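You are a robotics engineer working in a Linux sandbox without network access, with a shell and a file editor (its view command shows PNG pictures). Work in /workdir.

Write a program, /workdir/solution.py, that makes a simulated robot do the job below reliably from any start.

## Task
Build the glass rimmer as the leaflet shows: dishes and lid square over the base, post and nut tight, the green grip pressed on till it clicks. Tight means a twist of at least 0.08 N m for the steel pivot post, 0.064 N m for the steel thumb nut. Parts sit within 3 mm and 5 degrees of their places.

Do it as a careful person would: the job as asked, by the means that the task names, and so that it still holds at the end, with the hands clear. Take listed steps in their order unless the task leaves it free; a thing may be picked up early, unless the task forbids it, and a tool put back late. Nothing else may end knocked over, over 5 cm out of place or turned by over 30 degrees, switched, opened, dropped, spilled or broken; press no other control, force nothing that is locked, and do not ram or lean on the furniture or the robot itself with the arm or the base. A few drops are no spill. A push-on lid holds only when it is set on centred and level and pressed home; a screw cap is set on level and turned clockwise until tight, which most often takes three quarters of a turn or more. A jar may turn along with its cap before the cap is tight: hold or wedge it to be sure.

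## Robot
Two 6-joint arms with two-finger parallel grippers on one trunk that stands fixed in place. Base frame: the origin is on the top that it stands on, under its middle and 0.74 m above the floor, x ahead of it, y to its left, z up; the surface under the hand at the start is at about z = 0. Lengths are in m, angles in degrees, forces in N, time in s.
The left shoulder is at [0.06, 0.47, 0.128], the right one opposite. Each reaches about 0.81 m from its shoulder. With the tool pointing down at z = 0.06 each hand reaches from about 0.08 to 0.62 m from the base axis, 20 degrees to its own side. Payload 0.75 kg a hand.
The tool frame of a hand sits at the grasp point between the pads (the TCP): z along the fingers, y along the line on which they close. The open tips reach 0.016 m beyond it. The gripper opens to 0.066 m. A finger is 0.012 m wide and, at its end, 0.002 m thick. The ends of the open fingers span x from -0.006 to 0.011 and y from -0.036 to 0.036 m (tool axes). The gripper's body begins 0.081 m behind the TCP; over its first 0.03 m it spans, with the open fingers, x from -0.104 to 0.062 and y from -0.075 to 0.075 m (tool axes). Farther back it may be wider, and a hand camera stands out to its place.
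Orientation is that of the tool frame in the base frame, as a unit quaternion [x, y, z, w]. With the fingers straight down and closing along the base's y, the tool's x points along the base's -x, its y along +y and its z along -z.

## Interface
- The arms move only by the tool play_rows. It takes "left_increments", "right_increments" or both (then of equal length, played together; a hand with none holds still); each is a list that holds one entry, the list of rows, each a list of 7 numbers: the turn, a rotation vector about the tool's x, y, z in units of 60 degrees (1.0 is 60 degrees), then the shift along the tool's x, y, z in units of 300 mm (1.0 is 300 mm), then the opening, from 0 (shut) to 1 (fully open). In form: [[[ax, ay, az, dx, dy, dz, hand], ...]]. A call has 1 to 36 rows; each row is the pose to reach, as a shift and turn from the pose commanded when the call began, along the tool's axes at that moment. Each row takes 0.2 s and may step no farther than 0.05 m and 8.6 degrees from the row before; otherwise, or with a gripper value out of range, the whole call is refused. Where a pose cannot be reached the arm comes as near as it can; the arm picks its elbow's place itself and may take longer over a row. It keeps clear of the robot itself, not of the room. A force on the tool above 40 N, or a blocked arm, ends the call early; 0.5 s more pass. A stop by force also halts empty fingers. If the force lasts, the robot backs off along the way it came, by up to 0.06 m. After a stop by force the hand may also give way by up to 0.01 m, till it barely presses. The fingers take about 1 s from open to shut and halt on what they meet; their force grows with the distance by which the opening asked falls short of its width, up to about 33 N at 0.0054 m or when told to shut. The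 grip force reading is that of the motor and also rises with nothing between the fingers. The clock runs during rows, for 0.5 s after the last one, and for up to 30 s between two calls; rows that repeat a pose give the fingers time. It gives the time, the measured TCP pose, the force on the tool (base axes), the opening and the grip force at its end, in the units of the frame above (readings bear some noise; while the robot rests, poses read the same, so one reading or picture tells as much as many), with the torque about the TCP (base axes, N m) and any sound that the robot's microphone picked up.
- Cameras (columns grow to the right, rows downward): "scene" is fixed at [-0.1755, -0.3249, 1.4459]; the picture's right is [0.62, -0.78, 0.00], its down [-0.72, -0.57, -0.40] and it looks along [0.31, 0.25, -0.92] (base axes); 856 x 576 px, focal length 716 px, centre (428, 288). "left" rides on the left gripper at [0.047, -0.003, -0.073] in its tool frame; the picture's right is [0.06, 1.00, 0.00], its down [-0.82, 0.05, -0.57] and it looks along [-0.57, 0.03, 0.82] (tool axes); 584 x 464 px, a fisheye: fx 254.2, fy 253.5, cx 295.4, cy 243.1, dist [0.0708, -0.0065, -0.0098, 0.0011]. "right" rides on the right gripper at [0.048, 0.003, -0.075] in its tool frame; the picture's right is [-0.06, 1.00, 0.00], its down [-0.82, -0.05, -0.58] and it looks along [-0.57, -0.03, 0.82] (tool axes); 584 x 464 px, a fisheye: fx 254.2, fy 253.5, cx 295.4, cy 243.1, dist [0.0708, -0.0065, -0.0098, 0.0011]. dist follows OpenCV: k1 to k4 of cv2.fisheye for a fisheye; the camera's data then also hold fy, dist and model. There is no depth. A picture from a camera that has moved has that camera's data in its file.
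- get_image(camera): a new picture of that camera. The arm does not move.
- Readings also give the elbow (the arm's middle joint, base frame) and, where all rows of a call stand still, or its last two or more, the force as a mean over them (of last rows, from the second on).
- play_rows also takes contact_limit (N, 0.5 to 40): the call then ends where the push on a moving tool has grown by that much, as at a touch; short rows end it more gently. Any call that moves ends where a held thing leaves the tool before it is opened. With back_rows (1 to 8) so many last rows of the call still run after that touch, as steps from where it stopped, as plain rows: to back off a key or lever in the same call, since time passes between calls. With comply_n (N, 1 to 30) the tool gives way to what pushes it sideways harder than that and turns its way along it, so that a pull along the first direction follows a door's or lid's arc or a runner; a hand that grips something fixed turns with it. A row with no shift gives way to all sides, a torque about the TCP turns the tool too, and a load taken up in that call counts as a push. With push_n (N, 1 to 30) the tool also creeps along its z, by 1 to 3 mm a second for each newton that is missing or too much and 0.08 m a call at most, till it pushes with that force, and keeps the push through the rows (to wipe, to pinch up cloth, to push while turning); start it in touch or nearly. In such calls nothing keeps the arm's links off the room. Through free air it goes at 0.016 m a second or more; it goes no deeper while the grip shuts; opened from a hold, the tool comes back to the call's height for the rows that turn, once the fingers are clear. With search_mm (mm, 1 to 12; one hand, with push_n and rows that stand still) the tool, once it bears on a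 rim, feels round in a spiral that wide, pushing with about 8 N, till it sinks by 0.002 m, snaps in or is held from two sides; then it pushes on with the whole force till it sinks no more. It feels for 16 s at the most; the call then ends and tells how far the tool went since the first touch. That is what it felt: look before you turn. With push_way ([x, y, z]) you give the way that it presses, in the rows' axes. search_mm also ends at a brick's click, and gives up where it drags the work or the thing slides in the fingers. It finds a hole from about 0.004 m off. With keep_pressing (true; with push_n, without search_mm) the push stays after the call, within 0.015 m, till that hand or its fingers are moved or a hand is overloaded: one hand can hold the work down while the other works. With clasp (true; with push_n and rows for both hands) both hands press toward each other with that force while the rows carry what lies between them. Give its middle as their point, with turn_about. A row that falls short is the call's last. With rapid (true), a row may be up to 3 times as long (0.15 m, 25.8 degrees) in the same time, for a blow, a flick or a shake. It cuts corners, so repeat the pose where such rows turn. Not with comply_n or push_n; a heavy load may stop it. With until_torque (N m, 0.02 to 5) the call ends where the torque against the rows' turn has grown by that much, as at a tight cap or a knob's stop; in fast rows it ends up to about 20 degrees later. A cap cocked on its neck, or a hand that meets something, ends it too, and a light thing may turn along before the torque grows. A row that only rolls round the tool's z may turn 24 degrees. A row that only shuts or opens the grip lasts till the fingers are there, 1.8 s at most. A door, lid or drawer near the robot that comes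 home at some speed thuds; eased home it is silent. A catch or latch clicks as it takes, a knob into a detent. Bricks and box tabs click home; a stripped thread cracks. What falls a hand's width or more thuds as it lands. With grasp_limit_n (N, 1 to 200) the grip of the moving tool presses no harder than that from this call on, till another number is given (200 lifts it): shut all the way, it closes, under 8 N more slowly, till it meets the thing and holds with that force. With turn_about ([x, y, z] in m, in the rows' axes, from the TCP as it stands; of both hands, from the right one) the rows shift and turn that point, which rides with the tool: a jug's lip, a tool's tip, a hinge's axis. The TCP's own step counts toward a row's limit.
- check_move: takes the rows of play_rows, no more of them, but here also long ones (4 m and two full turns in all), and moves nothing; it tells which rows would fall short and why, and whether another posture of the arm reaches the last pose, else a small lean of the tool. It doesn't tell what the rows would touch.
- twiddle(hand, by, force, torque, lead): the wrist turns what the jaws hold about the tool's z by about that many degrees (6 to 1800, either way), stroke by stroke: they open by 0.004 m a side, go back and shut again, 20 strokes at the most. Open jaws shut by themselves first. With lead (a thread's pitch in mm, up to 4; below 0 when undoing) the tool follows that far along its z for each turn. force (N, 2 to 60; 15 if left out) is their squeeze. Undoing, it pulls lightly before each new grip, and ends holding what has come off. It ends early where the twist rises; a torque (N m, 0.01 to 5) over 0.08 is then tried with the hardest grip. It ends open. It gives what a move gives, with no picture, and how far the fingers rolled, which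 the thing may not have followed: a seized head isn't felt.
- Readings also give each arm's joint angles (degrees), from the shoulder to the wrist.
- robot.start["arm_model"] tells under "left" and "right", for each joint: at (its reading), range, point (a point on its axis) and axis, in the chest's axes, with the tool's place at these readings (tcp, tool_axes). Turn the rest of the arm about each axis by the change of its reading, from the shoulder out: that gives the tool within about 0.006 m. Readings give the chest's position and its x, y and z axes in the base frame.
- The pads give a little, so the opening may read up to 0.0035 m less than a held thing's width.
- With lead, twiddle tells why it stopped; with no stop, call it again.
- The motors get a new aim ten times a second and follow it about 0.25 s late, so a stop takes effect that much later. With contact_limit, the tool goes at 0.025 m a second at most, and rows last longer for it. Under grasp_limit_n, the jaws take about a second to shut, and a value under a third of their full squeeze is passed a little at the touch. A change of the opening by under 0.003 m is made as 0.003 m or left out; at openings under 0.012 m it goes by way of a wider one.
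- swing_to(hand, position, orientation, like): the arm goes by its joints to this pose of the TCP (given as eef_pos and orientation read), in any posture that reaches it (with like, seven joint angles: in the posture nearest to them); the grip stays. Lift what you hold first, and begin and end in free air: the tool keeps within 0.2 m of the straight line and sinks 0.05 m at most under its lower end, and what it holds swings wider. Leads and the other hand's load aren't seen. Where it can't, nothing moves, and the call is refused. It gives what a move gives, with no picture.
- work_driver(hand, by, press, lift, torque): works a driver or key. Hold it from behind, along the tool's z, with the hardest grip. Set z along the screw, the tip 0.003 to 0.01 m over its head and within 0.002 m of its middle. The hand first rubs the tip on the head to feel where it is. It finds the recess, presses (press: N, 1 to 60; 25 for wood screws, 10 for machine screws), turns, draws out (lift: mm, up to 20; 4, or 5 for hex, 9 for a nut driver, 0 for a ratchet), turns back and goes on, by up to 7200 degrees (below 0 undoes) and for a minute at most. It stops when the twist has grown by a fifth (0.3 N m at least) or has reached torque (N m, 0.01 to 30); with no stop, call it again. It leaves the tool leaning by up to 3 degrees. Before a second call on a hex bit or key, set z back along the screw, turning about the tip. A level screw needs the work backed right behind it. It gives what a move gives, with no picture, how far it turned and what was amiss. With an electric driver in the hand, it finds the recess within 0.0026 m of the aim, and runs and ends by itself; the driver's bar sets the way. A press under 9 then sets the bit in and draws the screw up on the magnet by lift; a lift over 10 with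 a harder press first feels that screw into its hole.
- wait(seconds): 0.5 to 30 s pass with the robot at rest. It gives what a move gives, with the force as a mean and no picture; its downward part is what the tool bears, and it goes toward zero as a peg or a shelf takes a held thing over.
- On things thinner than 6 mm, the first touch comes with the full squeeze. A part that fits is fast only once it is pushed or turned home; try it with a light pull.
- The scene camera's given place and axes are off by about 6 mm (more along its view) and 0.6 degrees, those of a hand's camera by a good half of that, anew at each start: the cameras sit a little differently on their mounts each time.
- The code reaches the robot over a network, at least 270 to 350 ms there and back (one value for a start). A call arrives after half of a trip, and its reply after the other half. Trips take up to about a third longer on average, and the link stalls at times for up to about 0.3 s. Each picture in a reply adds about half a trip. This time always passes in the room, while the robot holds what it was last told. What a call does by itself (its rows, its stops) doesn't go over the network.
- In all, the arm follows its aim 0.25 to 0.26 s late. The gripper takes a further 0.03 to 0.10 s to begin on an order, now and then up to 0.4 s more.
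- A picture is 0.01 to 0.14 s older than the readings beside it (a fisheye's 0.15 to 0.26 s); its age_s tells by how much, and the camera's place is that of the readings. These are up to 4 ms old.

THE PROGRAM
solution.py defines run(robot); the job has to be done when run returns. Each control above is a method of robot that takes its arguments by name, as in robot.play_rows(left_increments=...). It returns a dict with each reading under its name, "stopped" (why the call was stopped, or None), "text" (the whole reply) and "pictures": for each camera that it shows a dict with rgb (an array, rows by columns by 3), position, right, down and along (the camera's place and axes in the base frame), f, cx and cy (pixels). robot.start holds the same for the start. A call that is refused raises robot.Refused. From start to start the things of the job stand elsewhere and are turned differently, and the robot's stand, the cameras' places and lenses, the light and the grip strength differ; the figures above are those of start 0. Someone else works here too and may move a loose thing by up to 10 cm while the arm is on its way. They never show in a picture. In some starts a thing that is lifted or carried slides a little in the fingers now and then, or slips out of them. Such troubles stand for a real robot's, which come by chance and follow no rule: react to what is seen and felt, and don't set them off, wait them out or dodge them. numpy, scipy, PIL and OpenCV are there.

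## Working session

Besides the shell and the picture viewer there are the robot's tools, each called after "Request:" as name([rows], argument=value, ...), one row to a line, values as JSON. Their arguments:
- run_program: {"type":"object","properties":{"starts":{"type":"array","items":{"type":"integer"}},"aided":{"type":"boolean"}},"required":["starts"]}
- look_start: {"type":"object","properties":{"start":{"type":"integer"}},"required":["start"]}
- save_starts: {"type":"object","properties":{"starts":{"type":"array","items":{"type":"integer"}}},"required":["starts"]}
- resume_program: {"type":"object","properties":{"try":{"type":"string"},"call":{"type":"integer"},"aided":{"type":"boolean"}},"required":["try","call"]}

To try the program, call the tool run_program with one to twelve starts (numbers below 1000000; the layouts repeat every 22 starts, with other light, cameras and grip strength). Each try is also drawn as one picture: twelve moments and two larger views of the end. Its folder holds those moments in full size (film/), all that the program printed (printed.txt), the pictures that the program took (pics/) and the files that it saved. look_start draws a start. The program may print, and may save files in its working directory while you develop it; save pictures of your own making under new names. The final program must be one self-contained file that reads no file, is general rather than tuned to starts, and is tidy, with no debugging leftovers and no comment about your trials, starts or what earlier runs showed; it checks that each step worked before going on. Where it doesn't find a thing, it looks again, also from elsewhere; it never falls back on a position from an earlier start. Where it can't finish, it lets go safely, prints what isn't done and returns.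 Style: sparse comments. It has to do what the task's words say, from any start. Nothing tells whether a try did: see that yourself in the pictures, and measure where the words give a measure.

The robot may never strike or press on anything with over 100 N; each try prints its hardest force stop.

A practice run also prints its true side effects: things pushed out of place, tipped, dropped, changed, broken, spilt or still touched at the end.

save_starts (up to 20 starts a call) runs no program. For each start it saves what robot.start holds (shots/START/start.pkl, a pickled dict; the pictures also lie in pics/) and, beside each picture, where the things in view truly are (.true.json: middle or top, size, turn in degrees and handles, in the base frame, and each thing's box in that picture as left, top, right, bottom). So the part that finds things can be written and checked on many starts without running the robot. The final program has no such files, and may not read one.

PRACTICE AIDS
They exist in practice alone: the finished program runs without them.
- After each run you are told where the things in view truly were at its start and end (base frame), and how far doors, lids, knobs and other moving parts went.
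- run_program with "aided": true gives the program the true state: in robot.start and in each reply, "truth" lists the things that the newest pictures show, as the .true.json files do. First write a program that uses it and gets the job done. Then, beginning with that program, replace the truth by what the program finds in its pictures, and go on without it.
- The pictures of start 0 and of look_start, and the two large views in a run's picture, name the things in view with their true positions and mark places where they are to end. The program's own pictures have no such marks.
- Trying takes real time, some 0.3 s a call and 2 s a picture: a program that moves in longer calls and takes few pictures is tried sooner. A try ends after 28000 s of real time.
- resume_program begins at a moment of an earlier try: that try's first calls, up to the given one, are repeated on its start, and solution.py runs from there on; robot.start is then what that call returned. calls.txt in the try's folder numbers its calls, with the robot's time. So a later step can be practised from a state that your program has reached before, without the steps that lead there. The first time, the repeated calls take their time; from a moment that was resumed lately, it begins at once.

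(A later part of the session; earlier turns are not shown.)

```bash
cd /workdir && cat src/g_plan.py
```

```text
# ---------------------------------------------------------------- keeping clear

FINGER = np.array([(0.003, 0.002, 0.012, 0.004), (0.002, 0.005, 0.001, 0.007), (0, 0.01, -0.018, 0.013),
                   (-0.003, 0.016, -0.05, 0.021)])
BODY = np.array([(0.048, 0, -0.085, 0.022), (0, 0.058, -0.097, 0.02), (0, -0.058, -0.097, 0.02), (0, 0.025, -0.1, 0.025),
                 (0, -0.025, -0.1, 0.025), (-0.05, 0, -0.11, 0.028), (-0.097, 0, -0.115, 0.032), (0, 0, -0.15, 0.045),
                 (0, 0, -0.2, 0.045)])
ARM_FOOT = np.array([(0, 0, z, 0.068) for z in (0.03, 0.08, 0.13)]
                    + [(*(heading(a) * 0.095), 0.01) for a in np.arange(24) * 15 * DEG])


def placed(T, balls):
    return np.c_[apply(T, balls[:, :3]), balls[:, 3]]


def hand_balls(width):
    finger = FINGER + (0, width / 2, 0, 0)
    return np.vstack([BODY, finger, finger * (1, -1, 1, 1)])


def apart(a, b):
    return float((cdist(a[:, :3], b[:, :3]) - a[:, 3:] - b[:, 3]).min())


def room(balls):
    """Distance to the side wall, the back wall, the leaflet's stand and the robot's own pole."""
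    x, y, z, r = balls.T
    leaflet = np.maximum(0.88 * (0.51 + 0.55 * z - x), 0.15 - y)
    return float((np.min([AREA[1][1] - y, 0.67 - x, leaflet, np.hypot(x, y) - 0.045], axis=0) - r).min())


class Planner:
    """Chooses poses and ways that keep the hands and their loads clear of everything."""

    def __init__(self, arms, parts):
        self.arms, self.parts = arms, parts

    def obstacles(self, arm, ignore=(), margin=0.0):
        balls = [placed(upright(a.chain.points[0] * (1, 1, 0)), ARM_FOOT) for a in self.arms]
        balls += [placed(p.pose, p.balls) + (0, 0, 0, margin) for p in self.parts if not p.lost and p not in ignore]
        return np.vstack(balls)

    def clearance(self, arm, q, obstacles, width, load=None):
        T = arm.tool(q)
        hand = placed(T, hand_balls(width))
        floor = (hand[:len(BODY), 2] - BODY[:, 3]).min() - 0.012
        reach = heading(q[0] * arm.chain.axes[0][2]) * np.sin(q[1]) + EZ * np.cos(q[1])
        balls = np.vstack([hand, np.r_[arm.chain.points[1] + 0.3 * reach, 0.05]] + ([] if load is None else [placed(T, load)]))
        return min(floor, room(balls), apart(balls, obstacles))

    def strain(self, arm, T, obstacles, width, load=None):
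        """How awkward a pose is. Infinite if it is out of reach or touches something."""
        q = arm.solve(T)
        free = -1 if q is None else self.clearance(arm, q, obstacles, width, load)
        if free < 0 or q[2] < 22 * DEG or abs(q[5]) > 163 * DEG:
            return np.inf
        beyond = lambda value, limit, scale: max(0, (value - limit * DEG) / (scale * DEG)) ** 2
        joints = beyond(abs(q[5]), 130, 30) + beyond(q[2], 125, 20) + beyond(-q[2], -45, 20) + beyond(-q[4], -35, 15)
        lean = np.pi - tilt_of(T)
        return 3 * max(0, 1 - free / 0.02) ** 2 + (lean / (30 * DEG)) ** 2 + joints + 3 * norm(T[:3, 3] - arm.chain.points[0])

    def near(self, point):
        return [a for a in self.arms if norm((point - a.chain.points[0])[:2]) < 0.66]

    def hub(self, arm):
        return down((0.32, 0.3 * arm.sign, 0.21))

    def route(self, arm, goal):
        """Poses that lead up, across and down to the goal, no higher than need be."""
        held = arm.held
        load = placed(held.hold, held.balls) if held else None
        balls = np.vstack([hand_balls(arm.width)] + ([load] if held else []))
        obstacles = self.obstacles(arm, [held], 0.015)

        def raised(T, level):
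            for U in (T, down(T[:3, 3], hand_yaw(T))):
                U = shifted(U, EZ * max(0, level - (placed(U, balls) @ (0, 0, 1, -1)).min()))
                if arm.solve(U) is not None:
                    return U
            return T

        def least(poses):
            legs = [arm.line(b, 0.4, begin=arm.solve(a)) for a, b in zip(poses, poses[1:])]
            return min(self.clearance(arm, q, obstacles, arm.width, load) for leg in legs for q in leg)

        best, hub = (-np.inf, [goal]), self.hub(arm)[:3, 3]
        cramped = bool(min(norm((T[:3, 3] - arm.chain.points[0])[:2]) for T in (arm.tool(), goal)) < 0.22
                       and abs(wrap(hand_yaw(goal) - hand_yaw(arm.tool()))) > 40 * DEG)
        for level in (0.055, 0.095, 0.14)[2 * self.parts[1].lost:]:
            a, b = raised(arm.tool(), level), raised(goal, level)
            detour = [a] + [raised(down(hub, hand_yaw(T)), level) for T in (a, b)] + [b]
            for way in [detour] * cramped + [[a, b]] + [detour] * (level > 0.1):
                if all(arm.solve(T) is not None for T in way):
                    best = max(best, (least(way), way + [goal]), key=lambda option: option[0])
                    if best[0] > -0.002:
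                        return best[1]
        return best[1]

    def viewpoint(self, part, yaw=None, arms=None):
        """An arm and a pose from which its camera sees the part from close by."""
        point, options = apply(part.pose, part.middle), []
        height = max(point[2] + (0.06 if part.small else 0.085), (placed(part.pose, part.balls) @ (0, 0, 1, 1)).max() + 0.04)
        for arm in arms or self.near(point):
            obstacles = self.obstacles(arm, margin=0.01)
            wanted = hand_yaw(arm.tool()) if yaw is None else yaw
            for turn, lean, up in product(np.arange(-5, 7) * 30 * DEG, (0, -20 * DEG, 20 * DEG), (0, 0.05)):
                T = down(point, wanted + turn, lean) @ frame(None, (0.01, 0, point[2] - height - up))
                cost = self.strain(arm, T, obstacles, FULL) + (0.3 if yaw is None else 2) * turn ** 2 + 20 * up
                options.append((cost, arm, T))
        return cheapest(options, f"no view of the {part.name}", Arm.may_go)

    def end_view(self, part):
        """An arm and a pose from which its camera sees one end of a part that lies on its side."""
        point, options = apply(part.pose, part.middle), []
        for arm, end, yaw, lean in product(self.near(point), (0.1, -0.1), np.arange(12) * 30 * DEG, (0, 20 * DEG, -20 * DEG)):
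            eye, T = point + end * part.pose[:3, 2] + EZ * 0.14, down((0, 0, 0), yaw, lean)
            T = shifted(T, eye - (T @ arm.mount)[:3, 3])
            sight = np.c_[np.linspace(eye, point, 20), np.linspace(0, 0.015, 20)]
            if unit(point - eye) @ (T @ arm.mount)[:3, 2] > 0.7 and apart(sight, placed(T, hand_balls(FULL)[len(BODY):])) > 0:
                options.append((self.strain(arm, T, self.obstacles(arm, margin=0.01), FULL), arm, T))
        return cheapest(options, f"no view of the {part.name}'s end", Arm.may_go)

    def side_view(self, base):
        """An arm and a pose from which its camera sees the whole stack, with the post behind it."""
        options = []
        for arm, turn, lean in product(self.arms, np.arange(-3, 4) * 10 * DEG, (10 * DEG, 18 * DEG)):
            yaw = yaw_of(base.pose) + turn
            T = down(base.pose[:3, 3] - heading(yaw) * 0.115 + EZ * 0.06, yaw, lean)
            options.append((self.strain(arm, T, self.obstacles(arm), FULL) + 4 * turn ** 2, arm, T))
        return cheapest(options, "no view of the rimmer's side")

    def ways(self, part, pose, arms, direct=False):
        options, ignore = [], [part] + [p for p in self.parts if p.fitted and part.fitted]
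        holders = [p for p in self.parts if part.small and p.eyed and not p.lost and norm((p.pose - pose)[:2, 3]) < RIM]
        for arm in arms:
            obstacles = np.vstack([self.obstacles(arm, ignore + holders)] + [placed(p.pose, p.beads) for p in holders])
            for way in [w for w in grasps(part, pose) if w.direct or not direct]:
                cost = way.cost + self.strain(arm, way.tool(pose), obstacles, way.opening)
                if cost < np.inf:
                    options.append((cost + self.strain(arm, way.tool(pose, 0.05), obstacles, way.opening), arm, way))
        return options

    def grasp(self, part):
        """An arm and a way for it to take the part, if at all possible one in which it can be fitted."""
        allowed = lambda arm, way: arm.may_go(way.tool(part.pose)) and arm.may_go(way.tool(part.pose, 0.05))
        options, complaint = self.ways(part, part.pose, self.near(part.pose[:3, 3])), f"no way to take the {part.name}"
        choice = cheapest(options, complaint, allowed)
        if choice[1].direct or not part.eyed:
            return choice
        then = lambda arm, way: min([cost for cost, _ in self.rests(arm, part, inv(way.local))] + [200])
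        return cheapest([(cost + then(arm, way), arm, way) for cost, arm, way in options[::1 + len(options) // 15] if not way.direct],
                        complaint, allowed)

    def rests(self, arm, part, hold):
        """Tool poses that set the part on a free place: on its feet if the hand can do that, else on its side."""
        obstacles, load, options = self.obstacles(arm, [part], 0.012), placed(hold, part.balls), []
        turns = [0] + [90, -90] * part.small + [10, -10, 20, -20] * (part.small and part.kind != "post")
        leans = [0] if abs(hold[1, 2]) > 0.7 else np.arctan2(-hold[0, 2], -hold[2, 2]) + np.array(turns) * DEG
        for yaw, lean in product(np.arange(12) * 30 * DEG, leans):
            T = down((0, 0, 0), yaw, lean)
            pose = T @ hold
            for x, y in product((0.44, 0.4, 0.48, 0.3, 0.2), (0.04, 0, 0.07, -0.05)) if T[2, 2] < -0.2 else ():
                U = shifted(T, (x - pose[0, 3], y * arm.sign - pose[1, 3], 0.0005 - lowest(part, pose)))
                if apart(placed(U, load), obstacles) > 0:
                    on_board = np.abs(placed(U, load)[:, 1]).max() > 0.125
                    cost = 30 * min(1, tilt_of(pose) ** 2) + 50 * on_board + 2 * (x < 0.4)
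                    cost += self.strain(arm, U, obstacles, 0.045, load)
                    if cost < np.inf and arm.solve(shifted(U, EZ * 0.08)) is not None:
                        options.append((cost, U))
        afterwards = lambda U: min([o[0] for o in self.ways(part, U @ hold, [arm], part.eyed)] + [60])
        options.sort(key=lambda option: option[0])
        if not part.eyed:
            options = [(cost, U) for cost, U in options[:60] if cost < options[0][0] + 6]
        return [(cost + (afterwards(U) if part.eyed or cost > 30 else 0), U) for cost, U in options]

    def drag(self, base, goal):
        """An arm and a way to take the base by its wall and slide it to the goal."""
        options = []
        for arm, way in product(self.arms, grasps(base, base.pose)):
            obstacles, ends = self.obstacles(arm, [base]), (base.pose @ way.local, goal @ way.local)
            cost = sum(self.strain(arm, T, obstacles, way.opening) for T in ends)
            if cost < np.inf:
                hold, begin = inv(way.local), arm.solve(ends[0])
                path = arm.line(ends[1], 1, hold[:3, 3], begin)
                free = min(self.clearance(arm, q, obstacles, 0.01, placed(hold, base.balls)) for q in path[::2])
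                options.append((cost + abs(path[-1][5] - begin[5]) + 500 * max(0, 0.01 - free), arm, way))
        return cheapest(options, "no way to slide the base")

    def prop(self, arm, base):
        """A tool pose with the shut fingers on the base's floor, leaning away from the post."""
        obstacles, options = self.obstacles(arm, [base]), []
        for turn, lean in product(np.arange(5) * 15, (35, 30)):
            T = down(apply(base.pose, (-0.007, 0, 0.007)), yaw_of(base.pose) + np.pi + turn * DEG * arm.sign, -lean * DEG)
            T = T @ frame(None, -TIP)
            options.append((self.strain(arm, T, obstacles, 0) + abs(turn - 45) / 15 + (35 - lean) / 2, T))
        return cheapest(options, "no way to hold the base")[0]


def cheapest(options, complaint, allowed=lambda *choice: True):
    for cost, *choice in sorted(options, key=lambda option: option[0])[:60]:
        if cost < np.inf and allowed(*choice):
            return choice
    raise Trouble(complaint)


class Grasp:
    """The fingers close over a point of the part, which lies so deep between them and is that thick."""

    def __init__(self, part, point, yaw, bite, thickness, lean=0.0, direct=True, roll=0.0):
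        self.part = part
        self.local = down(point, yaw, lean) @ frame(rot(EX * roll)) @ frame(None, (-0.002, 0, bite - TIP[2]))
        self.point, self.thickness, self.opening = point, thickness, thickness + 0.018
        self.direct, self.cost = direct, (lean / (20 * DEG)) ** 2 if direct else 30 + 10 * abs(lean) + 20 * abs(roll)

    def tool(self, pose, back=0.0):
        """The tool's pose for that pose of the part. The fingertips stay above what it lies on, or leans on."""
        T = pose @ self.local
        leaning = self.part.small and 15 * DEG < tilt_of(pose) < 70 * DEG
        short = lowest(self.part, pose) + (0.0105 if leaning else 0.001) - apply(T, BLADE[:2])[:, 2].min()
        return T @ frame(None, (0, 0, -back - max(0, short) / max(0.5, -T[2, 2])))


def grasps(part, pose):
    up = pose[2, :3]
    round_about = np.arctan2(up[1], up[0]) * part.small + np.arange(24) * 15 * DEG
    walls = lambda r, z, bite, thickness, direct: [
        Grasp(part, heading(a) * r + EZ * z, a + side, bite, thickness, 0, direct)
        for a in round_about[2:-1] for side in (np.pi / 2, -np.pi / 2)]
    if part.kind == "sponge":
        return walls(0.039, 0.014, 0.0045, 0.026, True)
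    if part.eyed:
        ring = [Grasp(part, PIVOT + EZ * 0.005, np.pi, 0.0035, 2 * EYE)] * (part.kind != "base")
        if part.kind == "lid":
            return ring + [Grasp(part, EZ * 0.012, a, 0.006, 0.0216, 0, False) for a in round_about]
        return ring + walls(0.0586, part.height - 0.005, 0.008, 0.004, False)
    z, bite, thickness = WAISTS[part.kind]
    if part.kind == "post" and up[2] < 0.7:
        z = POST_BALANCE
    ways = [Grasp(part, EZ * z, a, bite + 0.003 * abs(np.sin(lean)), thickness, lean, abs(lean) < 21 * DEG)
            for a in round_about for lean in np.arange(-18, 18) * 10 * DEG]
    if part.kind != "post":
        ways += [Grasp(part, part.middle, a, 0.004, part.height, 0, False, roll) for a in round_about for roll in (90 * DEG, -90 * DEG)]
    upward = lambda way: up @ way.local[:3, :3]
    return [w for w in ways if abs(upward(w)[1]) < 0.15 and upward(w)[2] < -np.cos((25 if up[2] > 0.98 else 52) * DEG)]


WAISTS = {"spacer": (0.006, 0.003, 0.026), "nut": (0.0105, 0.004, 0.03), "grip": (0.013, 0.006, 0.028),
          "post": (0.078, 0.009, 0.014)}
POST_BALANCE = 0.047
```

```bash
cd /workdir && cat src/h_hands.py
```

```text
# ---------------------------------------------------------------- looking, taking and setting down

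# Hand places (y mirrored for the right arm) and headings from which the cameras cover the table.
STATIONS = [((0.27, 0.06, 0.18), 0), ((0.17, 0.19, 0.17), 15), ((0.36, 0.28, 0.18), -100), ((0.38, 0.3, 0.18), 20),
            ((0.35, 0.35, 0.18), 140), ((0.26, 0.2, 0.18), 160), ((0.42, 0.08, 0.18), -20), ((0.24, 0.08, 0.18), -120)]
NUDGE = doubts(0.008, 0, 0, 9 * DEG)


def joined(parts):
    if len(parts) == 1:
        return parts[0].shape
    whole = Shape()
    for part in parts:
        whole.join(part.shape, inv(parts[0].pose) @ part.pose)
    return whole.with_lug()


def swivel(part, angle):
    """The doubt of a dish or the lid that may have swung round the post by so much."""
    turn = lever(-part.pose[:3, :3] @ PIVOT)[:, 5:] * angle * part.eyed
    return turn @ turn.T


class Hands:
    """What both arms can do with a loose part."""

    def __init__(self, robot):
        self.robot = robot
        self.arms = [Arm(robot, side) for side in ("left", "right")]
        self.parts = rimmer_parts()
        self.base, self.post, self.lid, self.grip = (self.parts[i] for i in (0, 1, 9, 11))
        self.map, self.plan = Map(self.arms, self.parts), Planner(self.arms, self.parts)
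        self.propping, self.rounds = None, 0

    def go(self, arm, goal):
        for T in self.plan.route(arm, goal):
            d = gap(arm.tool(), T)
            if norm(d[:3]) > 0.004 or norm(d[3:]) > 2 * DEG:
                arm.move(T, 0.2 if norm(d[:2]) > 0.05 else 0.1)

    def park(self, arm):
        if norm(gap(arm.tool(), self.plan.hub(arm))[:3]) > 0.03:
            self.go(arm, self.plan.hub(arm))

    def travel(self, arm, goal):
        for other in self.arms:
            if other not in (arm, self.propping):
                self.park(other)
        self.go(arm, goal)

    def blockers(self, part, ignore=()):
        close = lambda p: part.lost or norm((p.pose - part.pose)[:2, 3]) < 0.16
        return [(p.shape, p.pose) for p in self.parts if p is not part and p not in ignore and not p.lost and close(p)]

    def track(self, shot, part, alone=False):
        """Corrects the map by the part's outline, the base's with all that is on it. False if it isn't near its place."""
        members = [part] + [p for p in self.parts if p.fitted and part is self.base and not alone]
        blockers, doubt = self.blockers(part, members), self.map.doubt(shot.arm, part)
        fit = search(shot, joined(members), part.pose, doubt, blockers)
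        if fit.seen < 0.05 and shot.arm.held:
            return True
        if fit.score < GOOD and any([self.has_swung(shot, p) for p in members[:0:-1] if p.eyed]):
            fit = search(shot, joined(members), part.pose, doubt, blockers)
        if fit.score < GOOD or fit.worth < fit.score - 0.03:
            wider = search(shot, joined(members), part.pose, doubt + NUDGE, blockers)
            if wider.score > max(FAIR + 0.02, fit.score + 0.05) and wider.seen > 0.25:
                self.map.loosen(part, NUDGE)
                fit = wider
        if fit.score < (FAINT if fit.worth > fit.score - 0.012 else FAIR):
            return False
        if len(members) == 1:
            self.map.absorb(shot, part, fit)
        else:
            self.track_each(shot, members, inv(shot.pose) @ fit.pose @ inv(part.pose))
        return True

    def has_swung(self, shot, part):
        """Whether a dish or the lid has swung round the post. If so, notes how far."""
        blockers, doubt = self.blockers(part), self.map.doubt(shot.arm, part)
        swung = lambda angle: turned(part.pose, EZ * angle, apply(part.pose, PIVOT))
        old = search(shot, part.shape, part.pose, doubt, blockers, 1)
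        if old.score > FAIR or old.seen < 0.25:
            return False
        guess = likeliest(shot, part.shape, [swung(a) for a in np.arange(-60, 61) * 1.5 * DEG], blockers)
        new = search(shot, part.shape, guess, doubt, blockers, 1)
        if new.score < max(GOOD, old.score + 0.12) or new.seen < 0.25 or not has_colour(shot, part, new.pose):
            return False
        self.map.put(part, guess, doubts(0.0003, 0.0005, 0.2 * DEG, 0.2 * DEG) + swivel(part, 2 * DEG), fitted=True)
        return True

    def track_each(self, shot, members, to_camera):
        for part, seen in [(p, to_camera @ p.pose) for p in members]:
            fit = search(shot, part.shape, shot.pose @ seen, self.map.own_doubt(part), self.blockers(part), 1)
            part.seen = fit.score > FAIR or has_colour(shot, part, fit.pose)
            if fit.score > FAIR and part.kind != "spacer":
                self.map.absorb(shot, part, fit)

    def refit(self, shot):
        """Finds how the held part lies in the fingers, in which it may have slid."""
        part, tool = shot.arm.held, shot.arm.tool()
        axes = lever(part.pose[:3, 3] - apply(tool, TIP)) @ np.kron(np.eye(2), tool[:3, :3])
        shows = np.repeat([1, 0.1 if part.shape.fillets else 1], 3)
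        firm, slid = (search(shot, part.shape, part.pose, axes @ np.diag(np.square(shows * d)) @ axes.T, self.blockers(part))
                      for d in ((0.001, 0.0004, 0.001, 0.01, 0.02, 0.02), (0.004, 0.001, 0.004, 0.04, 0.15, 0.1)))
        fit = slid if slid.score > firm.score + 0.04 else firm
        if fit.score > FAIR:
            part.pose, part.hold = fit.pose, inv(tool) @ fit.pose
        elif fit.score < 0.25 or not has_colour(shot, part, part.pose):
            self.lose(shot.arm)

    def look(self, arm, part=None, refit=True):
        """Takes a picture, and follows what is held and that part in it."""
        shot = self.map.shoot(arm)
        if arm.held and arm.width < 0.0005:
            self.lose(arm)
        if arm.held and refit and not arm.held.soft:
            self.refit(shot)
        if part and not self.track(shot, part):
            part.lost = part is self.base
            raise Trouble(f"the {part.name} isn't where it was")
        return shot

    def note(self, shot, part, fit):
        """Enters a newly recognised part in the map."""
        at, axis = fit.pose[:3, 3], fit.pose[:3, 2]
        settled = lambda way: turned(fit.pose, swing(axis, unit(way)), apply(fit.pose, part.middle))
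        if part is self.base:
            self.map.put(part, upright(at * (1, 1, 0), yaw_of(fit.pose)), doubts(0.03, 0.0002, 0.002, 0.3))
        elif part.small and abs(axis[2]) > 0.98:
            self.map.put(part, settled(axis * EZ), doubts(0.03, 0.004, 0.5 * DEG, 0.5 * DEG))
        elif part.small and part is not self.post and abs(axis[2]) < (0.5 if part is self.grip else 0.2):
            self.map.put(part, settled(axis * (1, 1, 0)), doubts(0.03, 0.004, 0.5 * DEG, 6 * DEG))
        else:
            self.map.put(part, fit.pose, doubts(0.03, 0.004, (6 if part.small else 3) * DEG, 6 * DEG))
        self.map.absorb(shot, part, fit)
        for other in self.parts:
            if other.small and not (other.lost or other.fitted or part.small):
                other.lost = apart(placed(other.pose, other.balls), placed(part.pose, part.balls)) < -0.015

    def scan(self, shot):
        """Searches a picture for all parts whose places aren't known: on the table, and fallen on the rimmer."""
        begun = any(p.fitted for p in self.parts)
        if self.base.lost and begun:
            self.scan_rimmer(shot)
        for small in (False, True):
            parts = [p for p in self.parts[begun:] if p.small == small]
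            self.scan_level(shot, parts, 0.008, lambda uv: not self.taken(shot, uv, small))
            if self.base.done:
                top = [p for p in self.parts if p.eyed and (p.fitted or p is self.base)][-1]
                ground = top.seat + (0.003 if small else top.height)
                near = lambda point, reach: norm((point - top.pose[:3, 3])[:2]) < reach
                parts = [p for p in parts if p is not self.base and p.pose is not None and (self.rounds or near(p.pose[:3, 3], 0.16))]
                self.scan_level(shot, parts, ground, lambda uv: near(shot.on_level(uv, ground + 0.01), RIM if small else 0.11))

    def scan_level(self, shot, parts, ground, open_to):
        parts = [p for p in parts if p.lost]
        if not parts:
            return
        small = parts[0].small
        sizes = (ground + 0.012, (0.012, 0.0145), 0.001, 0.0015) if small else (ground + 0.018, (0.052, 0.056, 0.06), 0.002, 0.002)
        for uv in round_spots(shot, *sizes):
            wanted = {p.name: p for p in parts if p.lost}
            if wanted and open_to(uv):
                rivals = {self.base.name: self.base, self.lid.name: self.lid} if not small else {}
                fits = [(fit.worth, fit, p) for p in {**rivals, **wanted}.values()
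                        for fit in recognise(shot, p, uv, 0 if p is self.base else ground)[:1]]
                _, fit, part = max(fits, key=lambda f: f[0], default=(0, None, None))
                if part in wanted.values() and fit.sure and room(placed(fit.pose, part.balls)) > -0.02:
                    self.note(shot, part, fit)

    def scan_rimmer(self, shot):
        members = [self.base] + [p for p in self.parts if p.fitted]
        whole, top = joined(members), max(p.seat + p.height for p in members if p.eyed)
        guesses = [upright(shot.on_level(uv, top) - EZ * top, yaw_of(self.base.pose))
                   for uv in round_spots(shot, top, (RIM,), 0.002, 0.002)[:4]]
        fits = [search(shot, whole, T, doubts(0.004, 0.002, DEG, 1), self.blockers(self.base, members)) for T in guesses + [self.base.pose]]
        fits = [fit for fit in fits if fit.score > FAIR + 0.02 and fit.seen > 0.35 and lug_support(shot, whole, fit.pose) > 0.25]
        if fits:
            pose = max(fits, key=lambda f: f.worth).pose
            self.map.put(self.base, upright(pose[:3, 3] * (1, 1, 0), yaw_of(pose)), doubts(0.01, 0.0002, 0.002, 0.1))
            self.base.lost = not self.track(shot, self.base)

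    def taken(self, shot, uv, small):
        """Whether a known part explains that pixel. The lettering in a dish is searched only as a last resort."""
        known = [p for p in self.parts if not p.lost]
        balls = [placed(p.pose, p.beads if self.rounds else p.balls) for p in known if small]
        balls += [placed(p.pose, np.array([(0, 0, 0.01, 0.035)])) for p in known if not (p.small or self.rounds)]
        balls = np.vstack(balls + [np.zeros(4)])
        miss = np.linalg.norm(np.cross(balls[:, :3] - shot.pose[:3, 3], shot.rays(uv)), axis=1)
        return (miss < balls[:, 3] + 0.005 * small).any()

    def survey(self, arm, station):
        (x, y, z), yaw = station
        arm.open(FULL)
        views = [down((x, y * arm.sign, z - 0.02 * (self.rounds % 2)), (yaw + turn) * DEG * arm.sign)
                 for turn in ((0, 30, -30)[self.rounds % 3], 0, -20, 20)]
        self.travel(arm, next(T for T in views if arm.solve(T, margin=8 * DEG) is not None))
        shot = self.map.shoot(arm)
        for part in self.parts:
            if not (part.lost or part.small or part.fitted) and norm((part.pose - shot.pose)[:2, 3]) < 0.2:
                self.track(shot, part)
        self.scan(shot)

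    def find(self, part):
        """Looks from one station after another, beginning near where the part was last seen."""
        last = HOME if part.pose is None else part.pose
        distance = lambda arm, station: norm(np.multiply(station[0][:2], (1, arm.sign)) - last[:2, 3])
        for arm, station in sorted(product([a for a in self.arms if not a.held], STATIONS), key=lambda option: distance(*option)):
            if not part.lost:
                return
            self.survey(arm, station)
        if part.lost:
            self.rounds += 1
            raise Trouble(f"the {part.name} is nowhere to be seen")

    def look_afresh(self):
        """Forgets the loose parts, in case one has been mistaken, and looks over the whole table."""
        for part in self.parts:
            part.lost |= not (part.done or part.fitted)
        for arm, station in product(self.arms[::-1], STATIONS[:6]):
            self.survey(arm, station)

    def inspect(self, part):
        """Makes sure from close by where and how the part lies, and searches for it if it is gone."""
        for _ in range(4):
            self.find(part)
            shot, fit = self.study(part)
            if fit:
                self.note(shot, part, fit)
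                if part is self.grip:
                    self.tell_ends(shot, part)
                return
            part.lost = True
            self.scan(shot)
        raise Trouble(f"the {part.name} can't be made out")

    def study(self, part):
        """The last close picture and the part's fit in it. What doesn't plainly lie flat is seen from more sides."""
        (arm, T), shots, fits = self.plan.viewpoint(part), [], []
        for turn in (0, np.pi, np.pi / 2):
            shot, more = self.close_up(*self.plan.viewpoint(part, hand_yaw(T) + turn, [arm]) if turn else (arm, T), part)
            shots.append(shot)
            fits += more
            if more and more[0].sure and (not part.small or tilt_of(more[0].pose) < 11 * DEG):
                return shot, more[0]
            if turn and (not fits or any(f.sure for f in fits)):
                break
        again = lambda picture, fit: search(picture, part.shape, fit.pose, doubts(0.002, 0.002, 4 * DEG, 4 * DEG), self.blockers(part), 1)
        views = [[again(picture, fit) for picture in shots] for fit in fits if fit.sure]
        merit = lambda view: np.mean([fit.score for fit in view])
        return shot, max(views, key=merit)[-1] if views and max(map(merit, views)) > FAIR else None

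    def tell_ends(self, shot, part):
        """The grip looks much the same either way up, but for the hole in its underside."""
        facing = lambda: unit(shot.pose[:3, 3] - apply(part.pose, part.middle)) @ part.pose[:3, 2]
        if abs(facing()) < 0.45:
            arm, T = self.plan.end_view(part)
            self.travel(arm, T)
            shot = self.look(arm, part)
        if (hollowness(shot, part, part.pose) > 0.2) != (facing() < 0):
            self.map.put(part, part.pose @ turned(np.eye(4), EX * np.pi, part.middle), self.map.own_doubt(part) + doubts(0.003, 0.002, 0, 0))
            self.track(shot, part)

    def close_up(self, arm, T, part):
        arm.open(FULL)
        self.travel(arm, T)
        shot = self.map.shoot(arm)
        uv, ground = shot.project(apply(part.pose, part.middle)), lowest(part, part.pose)
        radii, step = ((0.012, 0.0145), 0.001) if part.small else ((part.radius,), 0.002)
        level = apply(part.pose, part.middle)[2]
        off = lambda spot: norm(shot.on_level(spot, level) - shot.on_level(uv, level))
        for spot in [s for s in round_spots(shot, level, radii, step, 0.002) if off(s) < 0.02][:1] + [uv]:
            fits = recognise(shot, part, spot, ground, self.blockers(part), True)
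            if fits and fits[0].sure:
                break
        return shot, fits

    def align(self, arm, aim, mark, within=0.001, point=(0, 0, 0)):
        """Takes the tool to a pose that depends on what the camera sees, till it is there."""
        for _ in range(4):
            if norm(gap(arm.tool(), aim())[:3]) > 0.005:
                arm.move(aim(), 0.05)
            arm.settle(aim(), within, point=point)
            self.look(arm, mark)
            miss = apply(aim(), point) - apply(arm.tool(), point)
            if norm(miss[:2]) < 1.4 * within and abs(miss[2]) < 0.002:
                return

    def take(self, arm, part, way, mark=None):
        mark = mark or part
        arm.open(max(way.opening, 0.04))
        self.travel(arm, way.tool(part.pose, 0.05))
        self.look(arm, mark)
        arm.open(way.opening)
        arm.move(way.tool(part.pose, 0.02), 0.06)
        self.look(arm, mark)
        self.align(arm, lambda: way.tool(part.pose), mark)
        arm.shut(6 if part.soft else 200)
        if not way.thickness - (0.012 if part.soft else 0.005) < arm.width < way.thickness + 0.002:
            raise Trouble(f"the fingers missed the {part.name}")
        part.fitted = False
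        arm.held, part.hold = part, inv(arm.tool()) @ part.pose
        part.hold[1, 3] -= apply(part.hold, way.point)[1]

    def pick(self, part):
        """Lifts the part. If it can't be taken the way it is to be fitted, it is first set down elsewhere."""
        for _ in range(4):
            arm, way = self.plan.grasp(part)
            self.take(arm, part, way)
            self.look(arm)
            arm.rise(0.03, 0.04)
            self.look(arm)
            if way.direct:
                return arm
            self.set_down(arm)
            self.inspect(part)
        raise Trouble(f"the {part.name} won't lie so that it can be taken")

    def set_down(self, arm):
        T, = cheapest(self.plan.rests(arm, arm.held, arm.held.hold), f"no place to set the {arm.held.name} down")
        self.travel(arm, shifted(T, EZ * 0.025))
        self.look(arm)
        T = shifted(arm.tool(), -EZ * lowest(arm.held, arm.held.pose))
        arm.push(T, 0.03)
        arm.push(shifted(T, EZ * (T[2, 3] - arm.tool()[2, 3])))
        self.let_go(arm, 0.018)
        self.withdraw(arm)

    def let_go(self, arm, slack):
        part, arm.held = arm.held, None
        self.map.put(part, arm.tool() @ part.hold, doubts(0.002, 0.002, 0.02, 0.04))
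        arm.open(arm.width + slack)

    def withdraw(self, arm, by=0.04):
        arm.move(arm.tool() @ frame(None, (0, 0, -by)), 0.06)

    def forget(self, arm):
        part, arm.held = arm.held, None
        part.pose, part.lost = arm.tool() @ part.hold, True
        return part

    def lose(self, arm):
        raise Trouble(f"the {self.forget(arm).name} is no longer in the fingers")
```

```bash
cd /workdir && cat src/i_job.py src/z_run.py
```

```text
# ---------------------------------------------------------------- the job

HOME = upright((0.282, 0, 0), np.pi)
STUD_TOP, SHOULDER, POST_TOP, PEG_TOP = 0.018, 0.1, 0.1145, 0.118
SHOVE = doubts(0.0012, 0, 0, 0.6 * DEG)


class Job(Hands):

    def prepare(self):
        """Finds the parts, and each arm's errors from several views of the base."""
        for arm in self.arms:
            if not self.map.fit_mount(arm, self.robot.start["pictures"][arm.side]):
                self.park(arm)
                self.map.fit_mount(arm, arm.picture())
        for arm in self.arms[::-1]:
            self.survey(arm, STATIONS[0])
            for yaw, z in ((50, 0.08), (-45, 0.15), (-125, 0.07)):
                self.find(self.base)
                yaw *= DEG * arm.sign
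                T = down(self.base.pose[:3, 3] + EZ * z - heading(yaw) * 0.04, yaw)
                out = (T[:3, 3] - arm.chain.points[0]) * (1, 1, 0)
                self.travel(arm, shifted(T, -unit(out) * max(0, norm(out) - 0.56)))
                self.base.lost = not self.track(self.map.shoot(arm), self.base)
            for station in STATIONS[1:6]:
                self.survey(arm, station)

    def at_home(self, shift, turn):
        miss = gap(self.base.pose, HOME)
        return norm(miss[:2]) < shift and abs(miss[5]) < turn

    def centre_base(self):
        """Slides the base to where both arms reach the post well, with its lug towards the robot."""
        for _ in range(4):
            self.inspect(self.base)
            if self.at_home(0.015, 12 * DEG):
                return
            arm, way = self.plan.drag(self.base, HOME)
            self.take(arm, self.base, way)
            arm.move(shifted(HOME @ inv(self.base.hold), EZ * 0.001), 0.06, self.base.hold[:3, 3])
            self.let_go(arm, 0.02)
            arm.rise(0.04)
        raise Trouble("the base won't slide to the middle")

    def place(self, part, z):
        """The part's pose on the rimmer, with its underside at that height."""
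        base, yaw = self.base.pose, yaw_of(self.base.pose)
        if part.kind in ("sponge", "grip"):
            at = (self.lid.pose if part.kind == "grip" else base)[:3, 3]
        else:
            at = apply(self.post.pose, EZ * z) if self.post.fitted else apply(base, PIVOT)
        return upright(np.r_[at[:2], z] - heading(yaw) * ARM_LENGTH * part.eyed, yaw)

    def offset(self, part, z):
        """How far the part's hole is from its place at that height."""
        return apply(part.pose, PIVOT * part.eyed) - apply(self.place(part, z), PIVOT * part.eyed)

    def skew(self, part):
        return wrap(yaw_of(part.pose) - yaw_of(self.base.pose))

    def holding(self, arm, z, turn=0.0):
        """The tool pose that has the held part there, with the camera on the lug's side or so far round."""
        place = self.place(arm.held, z)
        T = place @ inv(arm.held.hold)
        return T if arm.held.eyed else turned(T, EZ * (yaw_of(place) + np.pi + turn - hand_yaw(T)), place[:3, 3])

    def height(self, arm):
        return apply(arm.tool() @ arm.held.hold, PIVOT * arm.held.eyed)[2]

    def view_rimmer(self, arm, z, check=True):
        arm.open(FULL)
        self.travel(arm, down(np.r_[apply(self.base.pose, PIVOT)[:2], z], yaw_of(self.base.pose) + np.pi))
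        self.map.loosen(self.base, SHOVE)
        return self.look(arm, self.base if check else None)

    def bring(self, arm, z, turn=0.0):
        """Carries the held part over its place and looks for the rimmer there."""
        self.map.loosen(self.base, SHOVE)
        self.travel(arm, self.holding(arm, z, turn))
        self.look(arm, self.base)

    def hover(self, arm, z, within, aside=np.zeros(3)):
        point = apply(arm.held.hold, PIVOT * arm.held.eyed)
        self.align(arm, lambda: shifted(self.holding(arm, z), -aside), self.base, within, point)

    def mate(self, arm, top, within=0.0007, clear=0.0027, passed=0.003):
        """Lowers the held part's hole over what ends at that height. If it catches, lifts it and aims anew."""
        drift, limit = np.zeros(3), top - passed
        for attempt in range(9):
            aside = drift + heading(attempt * 2.4) * 0.0006 * np.sqrt(max(0, attempt - 1))
            self.hover(arm, top + clear, within, aside)
            before = arm.tool() @ arm.held.hold
            arm.push(shifted(self.holding(arm, top - 0.009), -aside))
            drift = np.clip(0.7 * gap(before, arm.tool() @ arm.held.hold)[:3] * (1, 1, 0), -0.0015, 0.0015)
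            self.map.loosen(self.base, SHOVE)
            if self.height(arm) < limit:
                return
            limit = max(limit, min(top, self.height(arm) - 0.005))
            arm.rise(max(0.003, top + clear - self.height(arm)), 0.03)
        raise Trouble(f"the {arm.held.name} won't go on")

    def fix(self, part, z, slack=0.0005):
        """Checks that the part lies on the rimmer at about that height, and lets it ride with the base."""
        miss, place = self.offset(part, z), self.place(part, z)
        if norm(miss[:2]) > 0.008 or abs(miss[2]) > 0.005:
            raise Trouble(f"the {part.name} doesn't sit in its place")
        pose = turned(place, EZ * self.skew(part) * part.eyed, apply(place, PIVOT))
        self.map.put(part, pose, doubts(0.0003, slack, 0.2 * DEG, 0.2 * DEG) + swivel(part, 1.5 * DEG), fitted=True)

    def check(self, arm, part):
        self.map.loosen(self.base, SHOVE)
        self.look(arm, self.base)
        if not part.seen:
            raise Trouble(f"the {part.name} isn't to be seen in its place")

    def on_rimmer(self, part):
        """Looks whether a part that was last known over its place has stayed there, and notes where."""
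        if part.pose is None or norm(self.offset(part, 0)[:2]) > 0.03:
            return False
        part.lost, part.fitted = True, False
        shot = self.view_rimmer(self.arms[part.kind != "spacer"], 0.15 if part.small else 0.17, part.small)
        blockers = self.blockers(part)
        heights = {"post": (0.0075, 0.01, 0.013), "nut": (0.101, 0.1045, 0.108), "grip": (0.108, 0.113),
                   "spacer": (part.seat, SHOULDER)}.get(part.kind, (part.seat,))
        guesses = [(self.place(part, z), doubts(0.0015, 0.001, DEG, DEG)) for z in heights]
        if not part.small:
            spins = np.arange(-30, 30) * 6 * DEG if part.eyed else [0]
            poses = [turned(self.place(part, z), EZ * a, apply(self.base.pose, PIVOT))
                     for z in np.arange(part.seat, SHOULDER if part.eyed else 0.02, 0.008) for a in spins]
            guesses.append((likeliest(shot, part.shape, poses, blockers), doubts(0.005, 0.006, 5 * DEG, 4 * DEG)))
        fits = [search(shot, part.shape, T, doubt, blockers) for T, doubt in guesses]
        for fit in sorted(fits, key=lambda f: -f.worth):
            part.pose = fit.pose
            threaded = part.soft or norm(self.offset(part, 0)[:2]) < 0.005
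            if fit.score > GOOD and threaded and has_colour(shot, part, fit.pose):
                self.map.put(part, fit.pose, doubts(0.001, 0.001, DEG, DEG), fitted=True)
                return True
        self.scan(shot)
        return False

    def screw(self, arm, part, tips, thickness, squeeze):
        """Turns the part stroke by stroke with the fingertips at that height, till the fingers slip on it."""
        def around():
            T = down(self.place(part, tips)[:3, 3], hand_yaw(arm.tool()))
            return T @ frame(None, (-0.0005, 0, -TIP[2]))

        arm.open(thickness + 0.013)
        arm.move(shifted(around(), EZ * 0.008), 0.04)
        idle = np.mean([arm.roll(6 * DEG) for _ in range(13)][1:])
        for stroke in range(13):
            arm.roll(-150 * DEG - arm.rolled())
            self.map.loosen(self.base, SHOVE)
            self.map.loosen(part, doubts(0, 0.001, 0, 0))
            self.align(arm, around, self.base)
            arm.shut(min(200, squeeze + 3 * max(0, stroke - 8)))
            if abs(arm.width - thickness + 0.001) > 0.003:
                raise Trouble(f"the fingers missed the {part.name}")
            tight = False
            while arm.rolled() < 100 * DEG and not tight:
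                tight = arm.roll(min(45 * DEG, 112 * DEG - arm.rolled())) > idle + 0.06 and np.mean([arm.roll(6 * DEG) for _ in range(9)]) > idle + 0.09
            arm.open(thickness + 0.013)
            if tight:
                self.check(arm, part)
                if part.pose[2, 3] < part.seat + 0.003:
                    return self.fix(part, part.seat)
            arm.rise(0.008, 0.04)
        raise Trouble(f"the {part.name} doesn't get tight")

    def prop_base(self, arm):
        self.propping = arm
        self.go(arm, shifted(self.plan.prop(arm, self.base), EZ * 0.06))
        self.look(arm, self.base)
        arm.open(0)
        T = self.plan.prop(arm, self.base)
        arm.move(shifted(T, EZ * 0.012), 0.06)
        arm.push(shifted(T, -EZ * 0.008))
        self.map.loosen(self.base, 3 * SHOVE)

    def free_base(self):
        arm, self.propping = self.propping, None
        if arm:
            arm.rise(0.05)

    def fit_post(self, post, there):
        arm = self.plan.grasp(post)[0]
        self.view_rimmer(arm, 0.14 if there else 0.105)
        if not there:
            arm = self.pick(post)
        self.go(arm, shifted(self.plan.hub(arm), EZ * 0.02))
        self.prop_base(self.arms[arm is self.arms[0]])
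        if there:
            self.view_rimmer(arm, 0.14)
        else:
            self.bring(arm, 0.05)
            self.mate(arm, STUD_TOP, 0.001, 0.007, -0.001)
            self.let_go(arm, 0.012)
        self.fix(post, min(post.pose[2, 3], STUD_TOP - 0.005), 0.002)
        self.check(arm, post)
        self.screw(arm, post, 0.078, 0.014, 200)
        arm.rise(0.06)
        self.park(arm)
        self.free_base()

    def fit_sponge(self, sponge, there):
        arm, sponge.fitted = self.arms[1], False
        if not there:
            arm = self.pick(sponge)
            obstacles = self.plan.obstacles(arm, [sponge, self.base], 0.01)
            turn, = cheapest([(self.plan.strain(arm, self.holding(arm, sponge.seat, a), obstacles, 0.035), a)
                              for a in np.arange(24) * 15 * DEG], "no way to lay the sponge in")
            self.bring(arm, 0.05, turn)
            self.align(arm, lambda: self.holding(arm, 0.031, turn), self.base)
            arm.move(self.holding(arm, sponge.seat + 0.003, turn), 0.03)
            self.let_go(arm, 0.029 - arm.width)
            arm.rise(0.04)
        self.centre_sponge(arm, sponge)

    def centre_sponge(self, arm, sponge):
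        """Spreads the fingers in the sponge's hole till it lies in the middle of the base."""
        for _ in range(5):
            arm.open(FULL)
            self.travel(*self.plan.viewpoint(sponge, arms=[arm]))
            self.map.loosen(sponge, doubts(0.003, 0.002, DEG, 0))
            self.map.loosen(self.base, SHOVE)
            self.track(self.look(arm, sponge), self.base)
            miss = self.offset(sponge, sponge.seat)
            if norm(miss[:2]) < 0.0018 and miss[2] < 0.005:
                return self.fix(sponge, sponge.seat + 0.002, 0.001)
            obstacles = self.plan.obstacles(arm, [sponge, self.base], 0.003)
            inside = lambda yaw: down(self.base.pose[:3, 3] + EZ * 0.016, yaw) @ frame(None, -TIP)
            across = np.arctan2(miss[1], miss[0]) + np.pi / 2
            yaw, = cheapest([(self.plan.strain(arm, inside(across + a + b), obstacles, 0.04) + 9 * b * b, across + a + b)
                             for a in (0, np.pi) for b in (0, 0.3, -0.3, 0.6, -0.6)], "no way to centre the sponge")
            arm.open(0.02)
            self.travel(arm, shifted(inside(yaw), EZ * 0.03))
            self.align(arm, lambda: inside(yaw), self.base)
            arm.open(0.041)
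            arm.open(0.025)
            arm.rise(0.04)
        raise Trouble("the sponge won't lie in the middle")

    def take_again(self, part):
        arm, way = self.plan.grasp(part)
        self.take(arm, part, way, self.base)
        return arm

    def fit_ring(self, part, there):
        """Threads a dish, a spacer or the lid on the post."""
        if there:
            arm = self.take_again(part)
            arm.move(self.holding(arm, self.height(arm) + 0.002), 0.03, apply(part.hold, PIVOT * part.eyed))
        else:
            arm = self.pick(part)
            self.bring(arm, 0.135)
        if self.height(arm) > POST_TOP - 0.003:
            self.mate(arm, POST_TOP, 0.0015, 0.0035)
        if self.height(arm) > SHOULDER - 0.003:
            self.mate(arm, SHOULDER, passed=0.002)
        if self.height(arm) > part.seat + 0.008:
            arm.push(self.holding(arm, part.seat + 0.005), 0.04)
        self.look(arm, self.base, refit=False)
        arm.push(self.holding(arm, part.seat - 0.001))
        self.let_go(arm, 0.014)
        self.fix(part, part.seat)
        self.square(arm, part)
        arm.rise(0.135 - arm.tool()[2, 3])

    def square(self, arm, part):
        """Swings a dish by its ring till it is over the base."""
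        for _ in range(5):
            self.check(arm, part)
            if not part.eyed or abs(self.skew(part)) < 0.7 * DEG:
                return
            arm.shut()
            before, pivot = arm.tool(), apply(part.pose, PIVOT)
            arm.settle(turned(before, -EZ * self.skew(part), pivot), 0.002, 0.003, 0.4 * DEG)
            part.pose = turned(part.pose, EZ * gap(before, arm.tool())[5], pivot)
            self.fix(part, part.seat)
            arm.open(0.043)

    def fit_nut(self, nut, there):
        arm = self.arms[0]
        if there:
            self.view_rimmer(arm, 0.15)
        else:
            arm = self.pick(nut)
            self.bring(arm, 0.14)
            self.mate(arm, POST_TOP, passed=0.004)
            self.let_go(arm, 0.012)
        self.fix(nut, min(nut.pose[2, 3], POST_TOP - 0.0065), 0.002)
        self.check(arm, nut)
        self.screw(arm, nut, nut.seat + 0.008, 0.03, 12)
        arm.rise(0.04)

    def fit_grip(self, grip, there):
        """Sets the grip on its peg and presses it home with the shut fingertips."""
        arm = self.arms[1]
        if not there:
            if any(abs(self.skew(p)) > 5 * DEG for p in self.parts if p.eyed):
                self.square_up()
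            arm = self.pick(grip)
            self.map.loosen(self.lid, swivel(self.lid, DEG))
            self.bring(arm, 0.14)
            arm.clicked = False
            self.mate(arm, PEG_TOP)
            self.let_go(arm, 0.016)
            arm.rise(0.035)
        self.fix(grip, grip.pose[2, 3], 0.002)
        above = lambda z: down(self.place(grip, grip.seat + grip.height + z)[:3, 3], yaw_of(self.base.pose) + np.pi) @ frame(None, -TIP)
        self.travel(arm, above(0.03))
        self.check(arm, grip)
        if not arm.clicked:
            arm.open(0)
            arm.move(above(0.014), 0.05)
            arm.settle(above(0.014), 0.0015, 0.003)
            arm.push(above(-0.002))
            arm.press()
            arm.rise(0.04)
        if not arm.clicked:
            raise Trouble("the grip doesn't click")
        self.fix(grip, grip.seat, 0.001)

    def measure_skews(self):
        """Looks along the lug at the stack's two sides, to see how far each layer has swung."""
        arm, T = self.plan.side_view(self.base)
        arm.open(FULL)
        self.travel(arm, T)
        self.map.loosen(self.base, SHOVE)
        shot = self.look(arm)
        if not (self.track(shot, self.base, alone=True) or self.track(shot, self.base)):
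            self.base.lost = True
            raise Trouble("the rimmer isn't where it was")
        layers, angles = [p for p in self.parts if p.eyed], np.arange(-75, 76) * 0.2 * DEG
        ray, support = unit((self.base.pose - shot.pose)[:3, 3] * (1, 1, 0)), []
        for part in layers:
            sides = part.shape if part is self.lid else Shape().tube(0, 0, RIM, 0.002, part.height - 0.002, 14)
            T = turned(self.place(part, part.seat), EZ * self.skew(part), apply(self.base.pose, PIVOT))
            moves = np.array([gap(T, turned(T, EZ * a, apply(T, PIVOT))) for a in angles])
            support.append([sweep(shot, sides, shifted(T, ray * d), moves, 1) for d in np.arange(-6, 7) * 0.001])
        support = np.array(support)
        best = angles[support[:, support.max(2).sum(0).argmax()].argmax(1)]
        for part, angle in zip(layers[1:], best[1:] - best[0]):
            part.pose = turned(part.pose, EZ * angle, apply(part.pose, PIVOT))
            self.fix(part, part.seat)
        if self.grip.fitted:
            self.grip.pose = self.place(self.grip, self.grip.seat)
        return layers[1:]

    def nudge(self, part, short):
        """Pushes a layer back with the straight edge of the shut fingers. Returns how far short of square it stopped."""
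        inward = yaw_of(self.base.pose) + np.sign(self.skew(part)) * np.pi / 2
        clear = 0.012 + ARM_LENGTH * max(abs(self.skew(p)) for p in self.parts if p.eyed)

        def beside(distance):
            at = self.base.pose[:3, 3] - heading(inward) * (RIM + distance) + EZ * (part.seat + min(0.008, part.height - 0.009))
            return down(at, inward, 20 * DEG) @ frame(None, -np.array(BLADE[0]))

        arm, = cheapest([(self.plan.strain(a, beside(clear + 0.01), self.plan.obstacles(a), 0), a) for a in self.arms],
                        f"no way to nudge the {part.name}")
        left = lambda: heading(inward) @ (apply(beside(0), BLADE[0]) - apply(arm.tool(), BLADE[0]))
        arm.open(FULL)
        self.travel(arm, beside(clear + 0.02))
        self.look(arm, self.base)
        arm.open(0)
        arm.move(beside(clear), 0.04)
        arm.move(beside(short + 0.0015), 0.01)
        for _ in range(6):
            if left() > short + 0.0005:
                arm.creep(heading(inward) * 0.7 * (left() - short))
        reached = left()
        arm.move(beside(clear + 0.02), 0.05)
        self.map.loosen(self.base, SHOVE)
        return reached

    def square_up(self):
        """Nudges the layers square from the bottom up. What a nudge leaves over tells how far the next must go."""
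        short = {1: 0.003, -1: 0.003}
        self.find(self.base)
        layers = self.measure_skews()
        for _ in range(14):
            part = next((p for p in layers if abs(self.skew(p)) > 1.1 * DEG), None)
            if not part:
                return
            side = np.sign(self.skew(part))
            reached = self.nudge(part, short[side])
            self.measure_skews()
            short[side] = np.clip(reached - side * self.skew(part) * ARM_LENGTH, -0.004, 0.006)
        raise Trouble(f"the {part.name} won't lie square")

    def fit(self, part):
        if part is self.base:
            self.centre_base()
        else:
            self.find(self.base)
            if not self.at_home(0.05, 30 * DEG) and not self.post.fitted:
                self.centre_base()
            there = self.on_rimmer(part)
            if not there:
                self.inspect(part)
            steps = {"post": self.fit_post, "sponge": self.fit_sponge, "nut": self.fit_nut, "grip": self.fit_grip}
            steps.get(part.kind, self.fit_ring)(part, there)
        part.done = True

    def disengage(self, arm):
        """Lets go of a part that is caught in its place, and lifts any other clear of the rimmer."""
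        part = arm.held
        top = {"base": np.inf, "post": STUD_TOP, "sponge": 0.02, "nut": POST_TOP, "grip": PEG_TOP}.get(part.kind, 0)
        part.pose = arm.tool() @ part.hold
        if arm.width < 0.0005:
            self.forget(arm)
            arm.rise(0.02)
        elif part is self.base or norm(self.offset(part, 0)[:2]) < 0.015:
            if self.height(arm) < top - 0.002:
                self.let_go(arm, 0.014)
            else:
                arm.rise(max(0.01, 0.135 - self.height(arm)), 0.04)

    def recover(self):
        """Gets both hands empty and clear after a step has gone wrong."""
        for arm in sorted(self.arms, key=lambda a: a is self.propping):
            if arm.held:
                arm.send([arm.command] * 4)
                self.disengage(arm)
            if arm is self.propping:
                self.free_base()
            if not arm.held:
                arm.open(max(arm.grip * FULL, min(FULL, arm.width + 0.014)))
            self.park(arm)
        for arm in self.arms:
            if arm.held:
                self.find(self.base)
                self.look(arm)
                self.set_down(arm)
                self.park(arm)

    def attempt(self, step, *arguments):
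        for attempt in range(8):
            try:
                if attempt:
                    self.recover()
                if attempt in (3, 6):
                    self.look_afresh()
                return step(*arguments)
            except Exception as trouble:
                print(f"Trouble: {trouble}.")
        raise Trouble("a step failed again and again")

    def build(self):
        if self.base.pose is None:
            self.attempt(self.prepare)
        for part in self.parts:
            if not part.done:
                self.attempt(self.fit, part)
        self.attempt(self.square_up)


def run(robot):
    job = Job(robot)
    try:
        job.build()
        print("The rimmer is built.")
    except Trouble:
        print("Not done:", ", ".join([p.name for p in job.parts if not p.done] + ["squaring the dishes and the lid"]))
    try:
        job.attempt(job.recover)
    except Trouble:
        print("The hands couldn't be drawn clear.")
```

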